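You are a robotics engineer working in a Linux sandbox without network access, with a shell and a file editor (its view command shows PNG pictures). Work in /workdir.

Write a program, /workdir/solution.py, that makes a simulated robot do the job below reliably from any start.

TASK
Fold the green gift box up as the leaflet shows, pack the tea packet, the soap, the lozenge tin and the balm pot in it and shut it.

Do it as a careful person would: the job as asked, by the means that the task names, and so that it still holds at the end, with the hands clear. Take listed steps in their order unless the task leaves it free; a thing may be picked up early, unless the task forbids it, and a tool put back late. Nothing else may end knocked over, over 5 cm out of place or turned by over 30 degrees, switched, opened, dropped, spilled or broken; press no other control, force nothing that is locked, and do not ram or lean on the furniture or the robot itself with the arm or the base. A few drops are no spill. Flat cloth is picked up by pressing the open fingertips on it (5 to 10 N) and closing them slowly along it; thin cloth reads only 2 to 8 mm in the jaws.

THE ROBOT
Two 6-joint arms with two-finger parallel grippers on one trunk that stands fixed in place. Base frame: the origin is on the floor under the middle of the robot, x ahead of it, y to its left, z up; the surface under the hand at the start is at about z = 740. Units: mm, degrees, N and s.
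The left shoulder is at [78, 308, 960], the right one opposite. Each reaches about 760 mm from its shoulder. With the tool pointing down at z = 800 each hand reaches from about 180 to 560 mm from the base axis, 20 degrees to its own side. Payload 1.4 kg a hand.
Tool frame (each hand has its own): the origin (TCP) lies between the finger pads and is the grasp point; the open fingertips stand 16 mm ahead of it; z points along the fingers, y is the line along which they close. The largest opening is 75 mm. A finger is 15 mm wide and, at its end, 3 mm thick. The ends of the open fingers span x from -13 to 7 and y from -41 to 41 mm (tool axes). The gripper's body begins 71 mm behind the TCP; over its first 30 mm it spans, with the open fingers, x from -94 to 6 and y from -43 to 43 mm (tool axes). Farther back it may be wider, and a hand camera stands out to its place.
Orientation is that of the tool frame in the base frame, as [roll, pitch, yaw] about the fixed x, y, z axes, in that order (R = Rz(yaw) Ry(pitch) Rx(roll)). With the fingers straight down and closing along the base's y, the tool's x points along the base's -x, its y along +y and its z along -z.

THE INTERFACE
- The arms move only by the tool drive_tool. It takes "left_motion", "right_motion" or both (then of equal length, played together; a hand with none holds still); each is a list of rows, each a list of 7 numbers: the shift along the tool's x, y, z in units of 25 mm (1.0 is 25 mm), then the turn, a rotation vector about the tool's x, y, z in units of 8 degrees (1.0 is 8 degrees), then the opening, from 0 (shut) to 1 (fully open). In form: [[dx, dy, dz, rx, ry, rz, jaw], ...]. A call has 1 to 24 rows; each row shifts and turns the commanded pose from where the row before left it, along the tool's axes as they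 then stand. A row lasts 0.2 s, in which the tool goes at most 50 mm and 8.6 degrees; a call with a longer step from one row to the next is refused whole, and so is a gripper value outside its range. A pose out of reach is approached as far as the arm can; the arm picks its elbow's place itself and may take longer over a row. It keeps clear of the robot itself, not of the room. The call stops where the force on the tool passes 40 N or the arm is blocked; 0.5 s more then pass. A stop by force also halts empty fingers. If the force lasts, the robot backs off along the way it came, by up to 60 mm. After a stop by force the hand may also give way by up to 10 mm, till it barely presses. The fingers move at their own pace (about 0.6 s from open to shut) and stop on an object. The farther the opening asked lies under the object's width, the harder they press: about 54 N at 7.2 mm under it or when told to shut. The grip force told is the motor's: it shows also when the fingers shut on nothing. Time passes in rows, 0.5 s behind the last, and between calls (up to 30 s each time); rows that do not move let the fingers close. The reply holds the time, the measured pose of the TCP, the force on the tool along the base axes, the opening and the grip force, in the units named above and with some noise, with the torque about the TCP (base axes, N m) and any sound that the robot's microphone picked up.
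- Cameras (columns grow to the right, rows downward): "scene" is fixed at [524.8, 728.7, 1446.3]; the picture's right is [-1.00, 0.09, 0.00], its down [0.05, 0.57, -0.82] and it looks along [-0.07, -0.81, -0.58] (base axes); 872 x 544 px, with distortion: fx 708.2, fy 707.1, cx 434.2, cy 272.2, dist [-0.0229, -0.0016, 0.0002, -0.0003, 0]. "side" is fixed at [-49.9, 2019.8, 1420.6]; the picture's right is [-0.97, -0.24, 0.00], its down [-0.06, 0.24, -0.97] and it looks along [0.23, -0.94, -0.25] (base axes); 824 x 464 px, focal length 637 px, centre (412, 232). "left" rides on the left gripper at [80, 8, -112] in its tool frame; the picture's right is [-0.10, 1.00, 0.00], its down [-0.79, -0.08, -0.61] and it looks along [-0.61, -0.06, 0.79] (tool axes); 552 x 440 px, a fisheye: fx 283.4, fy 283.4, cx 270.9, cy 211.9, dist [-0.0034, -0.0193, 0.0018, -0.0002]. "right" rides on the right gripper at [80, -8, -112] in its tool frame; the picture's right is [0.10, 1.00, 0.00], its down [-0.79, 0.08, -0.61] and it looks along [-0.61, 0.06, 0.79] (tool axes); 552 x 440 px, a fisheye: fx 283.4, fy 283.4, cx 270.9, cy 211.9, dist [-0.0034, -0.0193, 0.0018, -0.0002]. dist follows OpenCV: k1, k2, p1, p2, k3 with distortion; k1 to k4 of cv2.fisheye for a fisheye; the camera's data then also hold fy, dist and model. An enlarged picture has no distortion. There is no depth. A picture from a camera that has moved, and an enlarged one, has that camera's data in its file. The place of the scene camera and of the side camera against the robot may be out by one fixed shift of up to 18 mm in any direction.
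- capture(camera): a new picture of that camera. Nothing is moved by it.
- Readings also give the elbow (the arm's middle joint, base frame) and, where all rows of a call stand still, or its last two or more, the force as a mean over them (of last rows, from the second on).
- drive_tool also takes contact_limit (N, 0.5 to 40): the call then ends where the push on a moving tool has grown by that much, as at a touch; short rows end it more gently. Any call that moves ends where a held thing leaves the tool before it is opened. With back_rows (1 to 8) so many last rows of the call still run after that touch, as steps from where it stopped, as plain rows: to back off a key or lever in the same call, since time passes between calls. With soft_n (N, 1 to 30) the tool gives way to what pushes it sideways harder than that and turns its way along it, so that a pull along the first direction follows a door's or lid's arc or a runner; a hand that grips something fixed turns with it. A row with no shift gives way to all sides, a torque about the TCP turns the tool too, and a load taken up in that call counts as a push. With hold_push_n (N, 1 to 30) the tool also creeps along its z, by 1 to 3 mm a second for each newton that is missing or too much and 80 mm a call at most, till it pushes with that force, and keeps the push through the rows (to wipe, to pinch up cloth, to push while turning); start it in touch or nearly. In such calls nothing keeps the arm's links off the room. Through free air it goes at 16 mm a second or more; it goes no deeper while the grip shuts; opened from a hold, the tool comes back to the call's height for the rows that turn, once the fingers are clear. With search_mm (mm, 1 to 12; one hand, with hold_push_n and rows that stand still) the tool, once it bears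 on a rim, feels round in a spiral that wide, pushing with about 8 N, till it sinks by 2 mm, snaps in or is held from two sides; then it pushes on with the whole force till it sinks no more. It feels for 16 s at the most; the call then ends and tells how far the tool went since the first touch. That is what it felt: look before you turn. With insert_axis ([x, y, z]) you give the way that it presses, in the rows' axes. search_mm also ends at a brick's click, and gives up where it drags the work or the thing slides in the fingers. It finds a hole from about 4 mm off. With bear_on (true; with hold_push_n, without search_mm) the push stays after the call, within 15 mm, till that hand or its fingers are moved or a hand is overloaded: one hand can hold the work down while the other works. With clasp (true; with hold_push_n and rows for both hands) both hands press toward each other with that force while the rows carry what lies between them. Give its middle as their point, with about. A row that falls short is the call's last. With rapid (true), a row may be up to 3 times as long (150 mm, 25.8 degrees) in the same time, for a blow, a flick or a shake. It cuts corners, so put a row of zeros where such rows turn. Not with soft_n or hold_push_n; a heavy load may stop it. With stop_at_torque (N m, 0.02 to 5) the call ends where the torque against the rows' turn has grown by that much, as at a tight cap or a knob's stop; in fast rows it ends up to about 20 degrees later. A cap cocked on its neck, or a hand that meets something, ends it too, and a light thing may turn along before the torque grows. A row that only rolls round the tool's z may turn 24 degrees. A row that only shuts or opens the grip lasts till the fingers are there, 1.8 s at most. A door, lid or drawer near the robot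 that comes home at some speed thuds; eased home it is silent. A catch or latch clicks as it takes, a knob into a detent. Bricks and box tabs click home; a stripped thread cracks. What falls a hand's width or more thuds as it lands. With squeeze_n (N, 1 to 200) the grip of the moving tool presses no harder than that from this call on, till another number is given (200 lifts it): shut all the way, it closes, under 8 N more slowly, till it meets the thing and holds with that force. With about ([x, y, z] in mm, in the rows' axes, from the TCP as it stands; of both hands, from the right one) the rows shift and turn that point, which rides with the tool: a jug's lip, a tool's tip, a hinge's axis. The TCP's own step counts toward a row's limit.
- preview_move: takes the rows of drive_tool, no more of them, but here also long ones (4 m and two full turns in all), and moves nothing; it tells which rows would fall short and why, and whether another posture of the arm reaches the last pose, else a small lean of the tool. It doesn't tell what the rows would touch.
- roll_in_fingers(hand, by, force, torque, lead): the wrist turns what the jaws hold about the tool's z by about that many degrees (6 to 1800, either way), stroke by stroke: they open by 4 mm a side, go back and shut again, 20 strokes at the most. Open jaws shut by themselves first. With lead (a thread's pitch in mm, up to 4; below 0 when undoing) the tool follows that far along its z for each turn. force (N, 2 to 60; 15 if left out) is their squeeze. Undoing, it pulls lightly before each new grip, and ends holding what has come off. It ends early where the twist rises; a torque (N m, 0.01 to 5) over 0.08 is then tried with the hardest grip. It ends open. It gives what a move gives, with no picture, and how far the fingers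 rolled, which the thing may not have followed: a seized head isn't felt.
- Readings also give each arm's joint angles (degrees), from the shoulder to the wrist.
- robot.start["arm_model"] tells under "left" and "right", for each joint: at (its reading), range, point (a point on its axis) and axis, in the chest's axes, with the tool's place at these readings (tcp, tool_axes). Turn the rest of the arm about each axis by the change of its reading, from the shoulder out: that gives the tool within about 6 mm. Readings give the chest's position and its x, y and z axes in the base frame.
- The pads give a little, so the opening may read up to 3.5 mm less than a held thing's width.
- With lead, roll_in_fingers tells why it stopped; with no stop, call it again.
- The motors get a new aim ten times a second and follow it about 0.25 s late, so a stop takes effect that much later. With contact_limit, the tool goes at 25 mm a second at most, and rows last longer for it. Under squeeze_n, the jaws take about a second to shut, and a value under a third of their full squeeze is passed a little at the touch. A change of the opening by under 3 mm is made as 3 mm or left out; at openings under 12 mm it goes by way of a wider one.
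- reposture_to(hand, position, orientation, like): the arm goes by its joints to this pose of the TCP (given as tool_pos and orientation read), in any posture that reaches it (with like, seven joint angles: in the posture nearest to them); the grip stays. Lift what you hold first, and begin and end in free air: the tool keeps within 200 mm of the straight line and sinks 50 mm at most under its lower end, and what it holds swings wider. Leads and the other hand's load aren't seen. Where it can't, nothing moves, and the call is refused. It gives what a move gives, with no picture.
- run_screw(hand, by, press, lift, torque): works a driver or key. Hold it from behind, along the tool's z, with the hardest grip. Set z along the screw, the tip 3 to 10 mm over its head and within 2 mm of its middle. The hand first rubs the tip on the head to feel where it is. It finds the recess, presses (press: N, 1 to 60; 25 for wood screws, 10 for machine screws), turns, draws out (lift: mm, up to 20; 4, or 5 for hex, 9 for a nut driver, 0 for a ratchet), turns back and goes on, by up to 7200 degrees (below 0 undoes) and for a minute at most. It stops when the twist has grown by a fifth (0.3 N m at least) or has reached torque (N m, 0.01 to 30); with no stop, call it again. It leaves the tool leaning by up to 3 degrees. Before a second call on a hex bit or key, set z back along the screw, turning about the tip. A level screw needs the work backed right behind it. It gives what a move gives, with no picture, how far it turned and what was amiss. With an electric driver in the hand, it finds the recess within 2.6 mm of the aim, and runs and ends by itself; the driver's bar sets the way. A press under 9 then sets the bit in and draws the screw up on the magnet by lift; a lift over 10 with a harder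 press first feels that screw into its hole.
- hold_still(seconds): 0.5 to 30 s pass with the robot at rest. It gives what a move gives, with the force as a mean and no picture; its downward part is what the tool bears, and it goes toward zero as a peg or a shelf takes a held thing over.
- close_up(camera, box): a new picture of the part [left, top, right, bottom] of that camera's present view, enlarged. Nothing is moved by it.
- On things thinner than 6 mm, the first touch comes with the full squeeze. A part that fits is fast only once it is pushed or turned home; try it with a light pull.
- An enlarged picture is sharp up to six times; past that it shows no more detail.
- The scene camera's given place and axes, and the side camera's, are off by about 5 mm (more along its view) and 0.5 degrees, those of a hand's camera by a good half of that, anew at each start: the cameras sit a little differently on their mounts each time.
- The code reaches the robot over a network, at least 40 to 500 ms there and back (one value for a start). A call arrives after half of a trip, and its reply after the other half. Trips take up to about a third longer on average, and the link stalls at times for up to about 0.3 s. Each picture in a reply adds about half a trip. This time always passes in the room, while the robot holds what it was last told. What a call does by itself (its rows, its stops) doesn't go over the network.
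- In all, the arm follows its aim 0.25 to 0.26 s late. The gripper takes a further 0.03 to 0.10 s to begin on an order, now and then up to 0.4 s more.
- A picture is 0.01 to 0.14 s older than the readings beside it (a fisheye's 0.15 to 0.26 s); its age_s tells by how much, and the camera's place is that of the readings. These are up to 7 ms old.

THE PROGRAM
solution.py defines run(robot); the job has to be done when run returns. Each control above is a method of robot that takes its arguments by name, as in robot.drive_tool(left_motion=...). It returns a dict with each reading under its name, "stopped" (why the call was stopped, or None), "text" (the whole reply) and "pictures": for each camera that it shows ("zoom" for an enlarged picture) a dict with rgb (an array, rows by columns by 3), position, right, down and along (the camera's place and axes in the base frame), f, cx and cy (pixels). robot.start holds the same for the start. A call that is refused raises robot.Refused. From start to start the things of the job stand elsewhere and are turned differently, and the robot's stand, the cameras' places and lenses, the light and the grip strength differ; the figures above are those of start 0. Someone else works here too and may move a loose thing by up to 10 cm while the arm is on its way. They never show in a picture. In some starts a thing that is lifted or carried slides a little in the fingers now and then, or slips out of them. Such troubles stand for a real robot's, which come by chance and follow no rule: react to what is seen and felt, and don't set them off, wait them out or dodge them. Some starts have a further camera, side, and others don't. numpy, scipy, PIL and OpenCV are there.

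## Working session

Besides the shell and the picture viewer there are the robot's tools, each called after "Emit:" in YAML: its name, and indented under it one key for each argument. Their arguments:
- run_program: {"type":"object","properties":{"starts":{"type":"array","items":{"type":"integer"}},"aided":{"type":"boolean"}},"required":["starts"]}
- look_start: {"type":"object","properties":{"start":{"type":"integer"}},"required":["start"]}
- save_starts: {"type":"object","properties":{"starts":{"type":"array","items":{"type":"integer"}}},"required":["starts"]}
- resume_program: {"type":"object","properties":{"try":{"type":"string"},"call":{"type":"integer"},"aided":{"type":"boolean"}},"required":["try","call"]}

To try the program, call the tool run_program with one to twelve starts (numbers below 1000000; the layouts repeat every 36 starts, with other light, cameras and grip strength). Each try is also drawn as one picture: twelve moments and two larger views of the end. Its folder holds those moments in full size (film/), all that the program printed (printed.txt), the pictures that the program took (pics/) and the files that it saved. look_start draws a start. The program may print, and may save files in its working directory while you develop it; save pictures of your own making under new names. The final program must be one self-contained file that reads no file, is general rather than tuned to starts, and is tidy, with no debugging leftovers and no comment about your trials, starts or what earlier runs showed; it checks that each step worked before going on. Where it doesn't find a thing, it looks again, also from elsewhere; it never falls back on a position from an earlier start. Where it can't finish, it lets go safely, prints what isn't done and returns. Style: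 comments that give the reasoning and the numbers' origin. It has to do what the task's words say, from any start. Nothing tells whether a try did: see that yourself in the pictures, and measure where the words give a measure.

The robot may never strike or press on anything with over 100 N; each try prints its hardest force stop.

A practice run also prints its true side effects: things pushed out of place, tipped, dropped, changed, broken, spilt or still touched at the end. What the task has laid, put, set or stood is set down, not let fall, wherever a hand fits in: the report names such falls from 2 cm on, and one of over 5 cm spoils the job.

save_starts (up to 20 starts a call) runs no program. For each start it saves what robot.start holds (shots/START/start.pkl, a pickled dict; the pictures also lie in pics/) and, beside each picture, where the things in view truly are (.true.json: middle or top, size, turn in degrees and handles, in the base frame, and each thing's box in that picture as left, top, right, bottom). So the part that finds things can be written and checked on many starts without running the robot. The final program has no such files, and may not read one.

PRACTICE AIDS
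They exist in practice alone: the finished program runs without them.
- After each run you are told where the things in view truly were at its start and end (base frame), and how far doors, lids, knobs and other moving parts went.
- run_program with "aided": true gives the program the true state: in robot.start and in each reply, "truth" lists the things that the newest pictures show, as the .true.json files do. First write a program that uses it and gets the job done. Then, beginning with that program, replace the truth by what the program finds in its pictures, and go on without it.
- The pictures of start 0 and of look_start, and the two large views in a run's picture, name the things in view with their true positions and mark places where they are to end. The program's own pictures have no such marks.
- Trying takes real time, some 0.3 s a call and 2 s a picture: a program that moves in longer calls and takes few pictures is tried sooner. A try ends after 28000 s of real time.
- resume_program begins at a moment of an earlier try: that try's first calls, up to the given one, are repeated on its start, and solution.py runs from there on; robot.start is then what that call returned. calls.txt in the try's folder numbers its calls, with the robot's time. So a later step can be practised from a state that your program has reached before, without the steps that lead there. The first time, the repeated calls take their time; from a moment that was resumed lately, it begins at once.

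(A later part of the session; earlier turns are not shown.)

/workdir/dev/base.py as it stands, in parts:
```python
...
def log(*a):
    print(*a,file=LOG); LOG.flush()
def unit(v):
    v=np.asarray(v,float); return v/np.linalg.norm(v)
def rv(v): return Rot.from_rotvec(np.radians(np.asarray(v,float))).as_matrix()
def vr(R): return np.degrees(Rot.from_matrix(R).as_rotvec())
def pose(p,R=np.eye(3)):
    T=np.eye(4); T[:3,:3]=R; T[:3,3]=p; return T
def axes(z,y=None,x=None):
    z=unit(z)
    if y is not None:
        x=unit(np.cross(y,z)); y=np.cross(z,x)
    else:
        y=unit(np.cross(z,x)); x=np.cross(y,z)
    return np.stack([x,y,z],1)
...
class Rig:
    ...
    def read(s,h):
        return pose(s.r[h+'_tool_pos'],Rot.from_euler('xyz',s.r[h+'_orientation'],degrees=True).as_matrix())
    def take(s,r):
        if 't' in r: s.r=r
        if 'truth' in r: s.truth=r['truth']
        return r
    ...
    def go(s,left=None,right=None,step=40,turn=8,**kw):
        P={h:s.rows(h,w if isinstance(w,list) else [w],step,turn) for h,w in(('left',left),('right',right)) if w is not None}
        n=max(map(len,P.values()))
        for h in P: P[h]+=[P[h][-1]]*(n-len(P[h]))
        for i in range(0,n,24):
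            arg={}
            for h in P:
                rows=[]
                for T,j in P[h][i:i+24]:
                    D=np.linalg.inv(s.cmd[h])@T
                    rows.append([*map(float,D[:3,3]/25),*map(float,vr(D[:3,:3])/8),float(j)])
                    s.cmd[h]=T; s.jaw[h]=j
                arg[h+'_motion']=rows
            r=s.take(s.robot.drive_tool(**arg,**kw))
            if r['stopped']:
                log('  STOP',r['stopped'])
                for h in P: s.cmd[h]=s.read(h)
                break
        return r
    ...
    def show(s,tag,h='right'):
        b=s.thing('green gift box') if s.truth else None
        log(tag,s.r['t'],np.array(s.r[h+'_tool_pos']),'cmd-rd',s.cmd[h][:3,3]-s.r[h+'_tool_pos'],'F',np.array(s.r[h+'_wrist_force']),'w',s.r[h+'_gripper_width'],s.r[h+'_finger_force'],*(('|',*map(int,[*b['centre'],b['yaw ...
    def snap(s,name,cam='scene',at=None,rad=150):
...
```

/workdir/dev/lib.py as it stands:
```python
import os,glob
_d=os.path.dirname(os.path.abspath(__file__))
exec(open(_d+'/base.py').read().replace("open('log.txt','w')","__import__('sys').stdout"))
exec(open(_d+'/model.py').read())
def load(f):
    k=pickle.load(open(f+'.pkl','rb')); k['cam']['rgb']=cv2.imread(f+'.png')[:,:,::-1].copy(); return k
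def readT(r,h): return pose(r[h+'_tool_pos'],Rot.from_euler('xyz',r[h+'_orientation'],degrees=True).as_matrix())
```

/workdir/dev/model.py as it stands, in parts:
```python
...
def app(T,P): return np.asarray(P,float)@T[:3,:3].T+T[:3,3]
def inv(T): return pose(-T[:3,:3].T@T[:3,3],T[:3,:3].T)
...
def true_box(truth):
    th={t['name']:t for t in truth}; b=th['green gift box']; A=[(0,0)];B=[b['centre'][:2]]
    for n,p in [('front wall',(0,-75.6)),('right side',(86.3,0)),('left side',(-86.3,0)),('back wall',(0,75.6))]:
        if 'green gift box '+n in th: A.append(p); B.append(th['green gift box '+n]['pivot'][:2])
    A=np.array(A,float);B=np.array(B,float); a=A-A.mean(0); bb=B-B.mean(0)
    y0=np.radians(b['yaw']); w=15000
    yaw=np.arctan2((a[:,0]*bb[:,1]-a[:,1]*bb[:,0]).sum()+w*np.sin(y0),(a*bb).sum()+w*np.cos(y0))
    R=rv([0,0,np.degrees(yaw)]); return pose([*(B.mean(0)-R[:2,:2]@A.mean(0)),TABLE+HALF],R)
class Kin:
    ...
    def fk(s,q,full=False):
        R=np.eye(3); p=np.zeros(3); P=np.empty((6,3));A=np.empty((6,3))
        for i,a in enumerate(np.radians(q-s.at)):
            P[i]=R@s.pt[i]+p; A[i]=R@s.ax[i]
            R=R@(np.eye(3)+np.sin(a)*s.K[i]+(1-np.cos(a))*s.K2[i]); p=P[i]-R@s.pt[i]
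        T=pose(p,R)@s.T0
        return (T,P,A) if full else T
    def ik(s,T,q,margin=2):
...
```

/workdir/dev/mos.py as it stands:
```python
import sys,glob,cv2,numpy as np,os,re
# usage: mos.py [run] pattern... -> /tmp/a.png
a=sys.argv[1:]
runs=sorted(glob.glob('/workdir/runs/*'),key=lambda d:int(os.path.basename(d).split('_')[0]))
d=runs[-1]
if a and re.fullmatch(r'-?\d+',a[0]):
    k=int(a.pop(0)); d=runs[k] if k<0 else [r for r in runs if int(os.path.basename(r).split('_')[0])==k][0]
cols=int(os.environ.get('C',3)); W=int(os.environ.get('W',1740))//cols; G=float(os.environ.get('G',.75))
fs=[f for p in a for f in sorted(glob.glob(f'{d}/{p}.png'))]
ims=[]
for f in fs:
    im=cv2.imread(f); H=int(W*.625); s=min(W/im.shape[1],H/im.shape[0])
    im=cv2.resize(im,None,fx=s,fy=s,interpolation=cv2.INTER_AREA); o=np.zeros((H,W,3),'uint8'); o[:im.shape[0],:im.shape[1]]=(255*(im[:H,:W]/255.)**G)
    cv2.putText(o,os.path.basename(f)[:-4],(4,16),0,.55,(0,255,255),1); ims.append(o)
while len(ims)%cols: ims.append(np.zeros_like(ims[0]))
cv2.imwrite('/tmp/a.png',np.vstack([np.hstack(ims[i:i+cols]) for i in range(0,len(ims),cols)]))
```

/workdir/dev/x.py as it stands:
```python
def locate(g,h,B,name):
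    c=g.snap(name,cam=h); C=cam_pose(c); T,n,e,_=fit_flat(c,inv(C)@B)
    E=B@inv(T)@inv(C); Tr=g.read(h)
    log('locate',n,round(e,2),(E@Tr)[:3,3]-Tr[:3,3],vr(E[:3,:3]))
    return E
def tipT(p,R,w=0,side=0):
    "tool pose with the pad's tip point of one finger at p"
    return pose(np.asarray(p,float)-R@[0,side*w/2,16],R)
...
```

View /tmp/a.png

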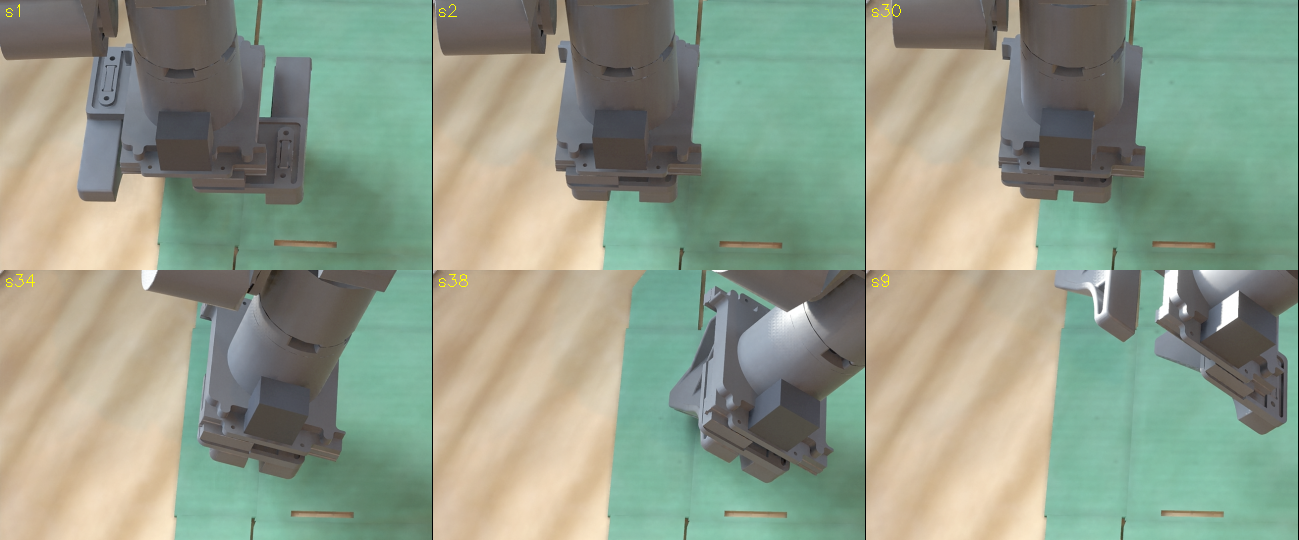

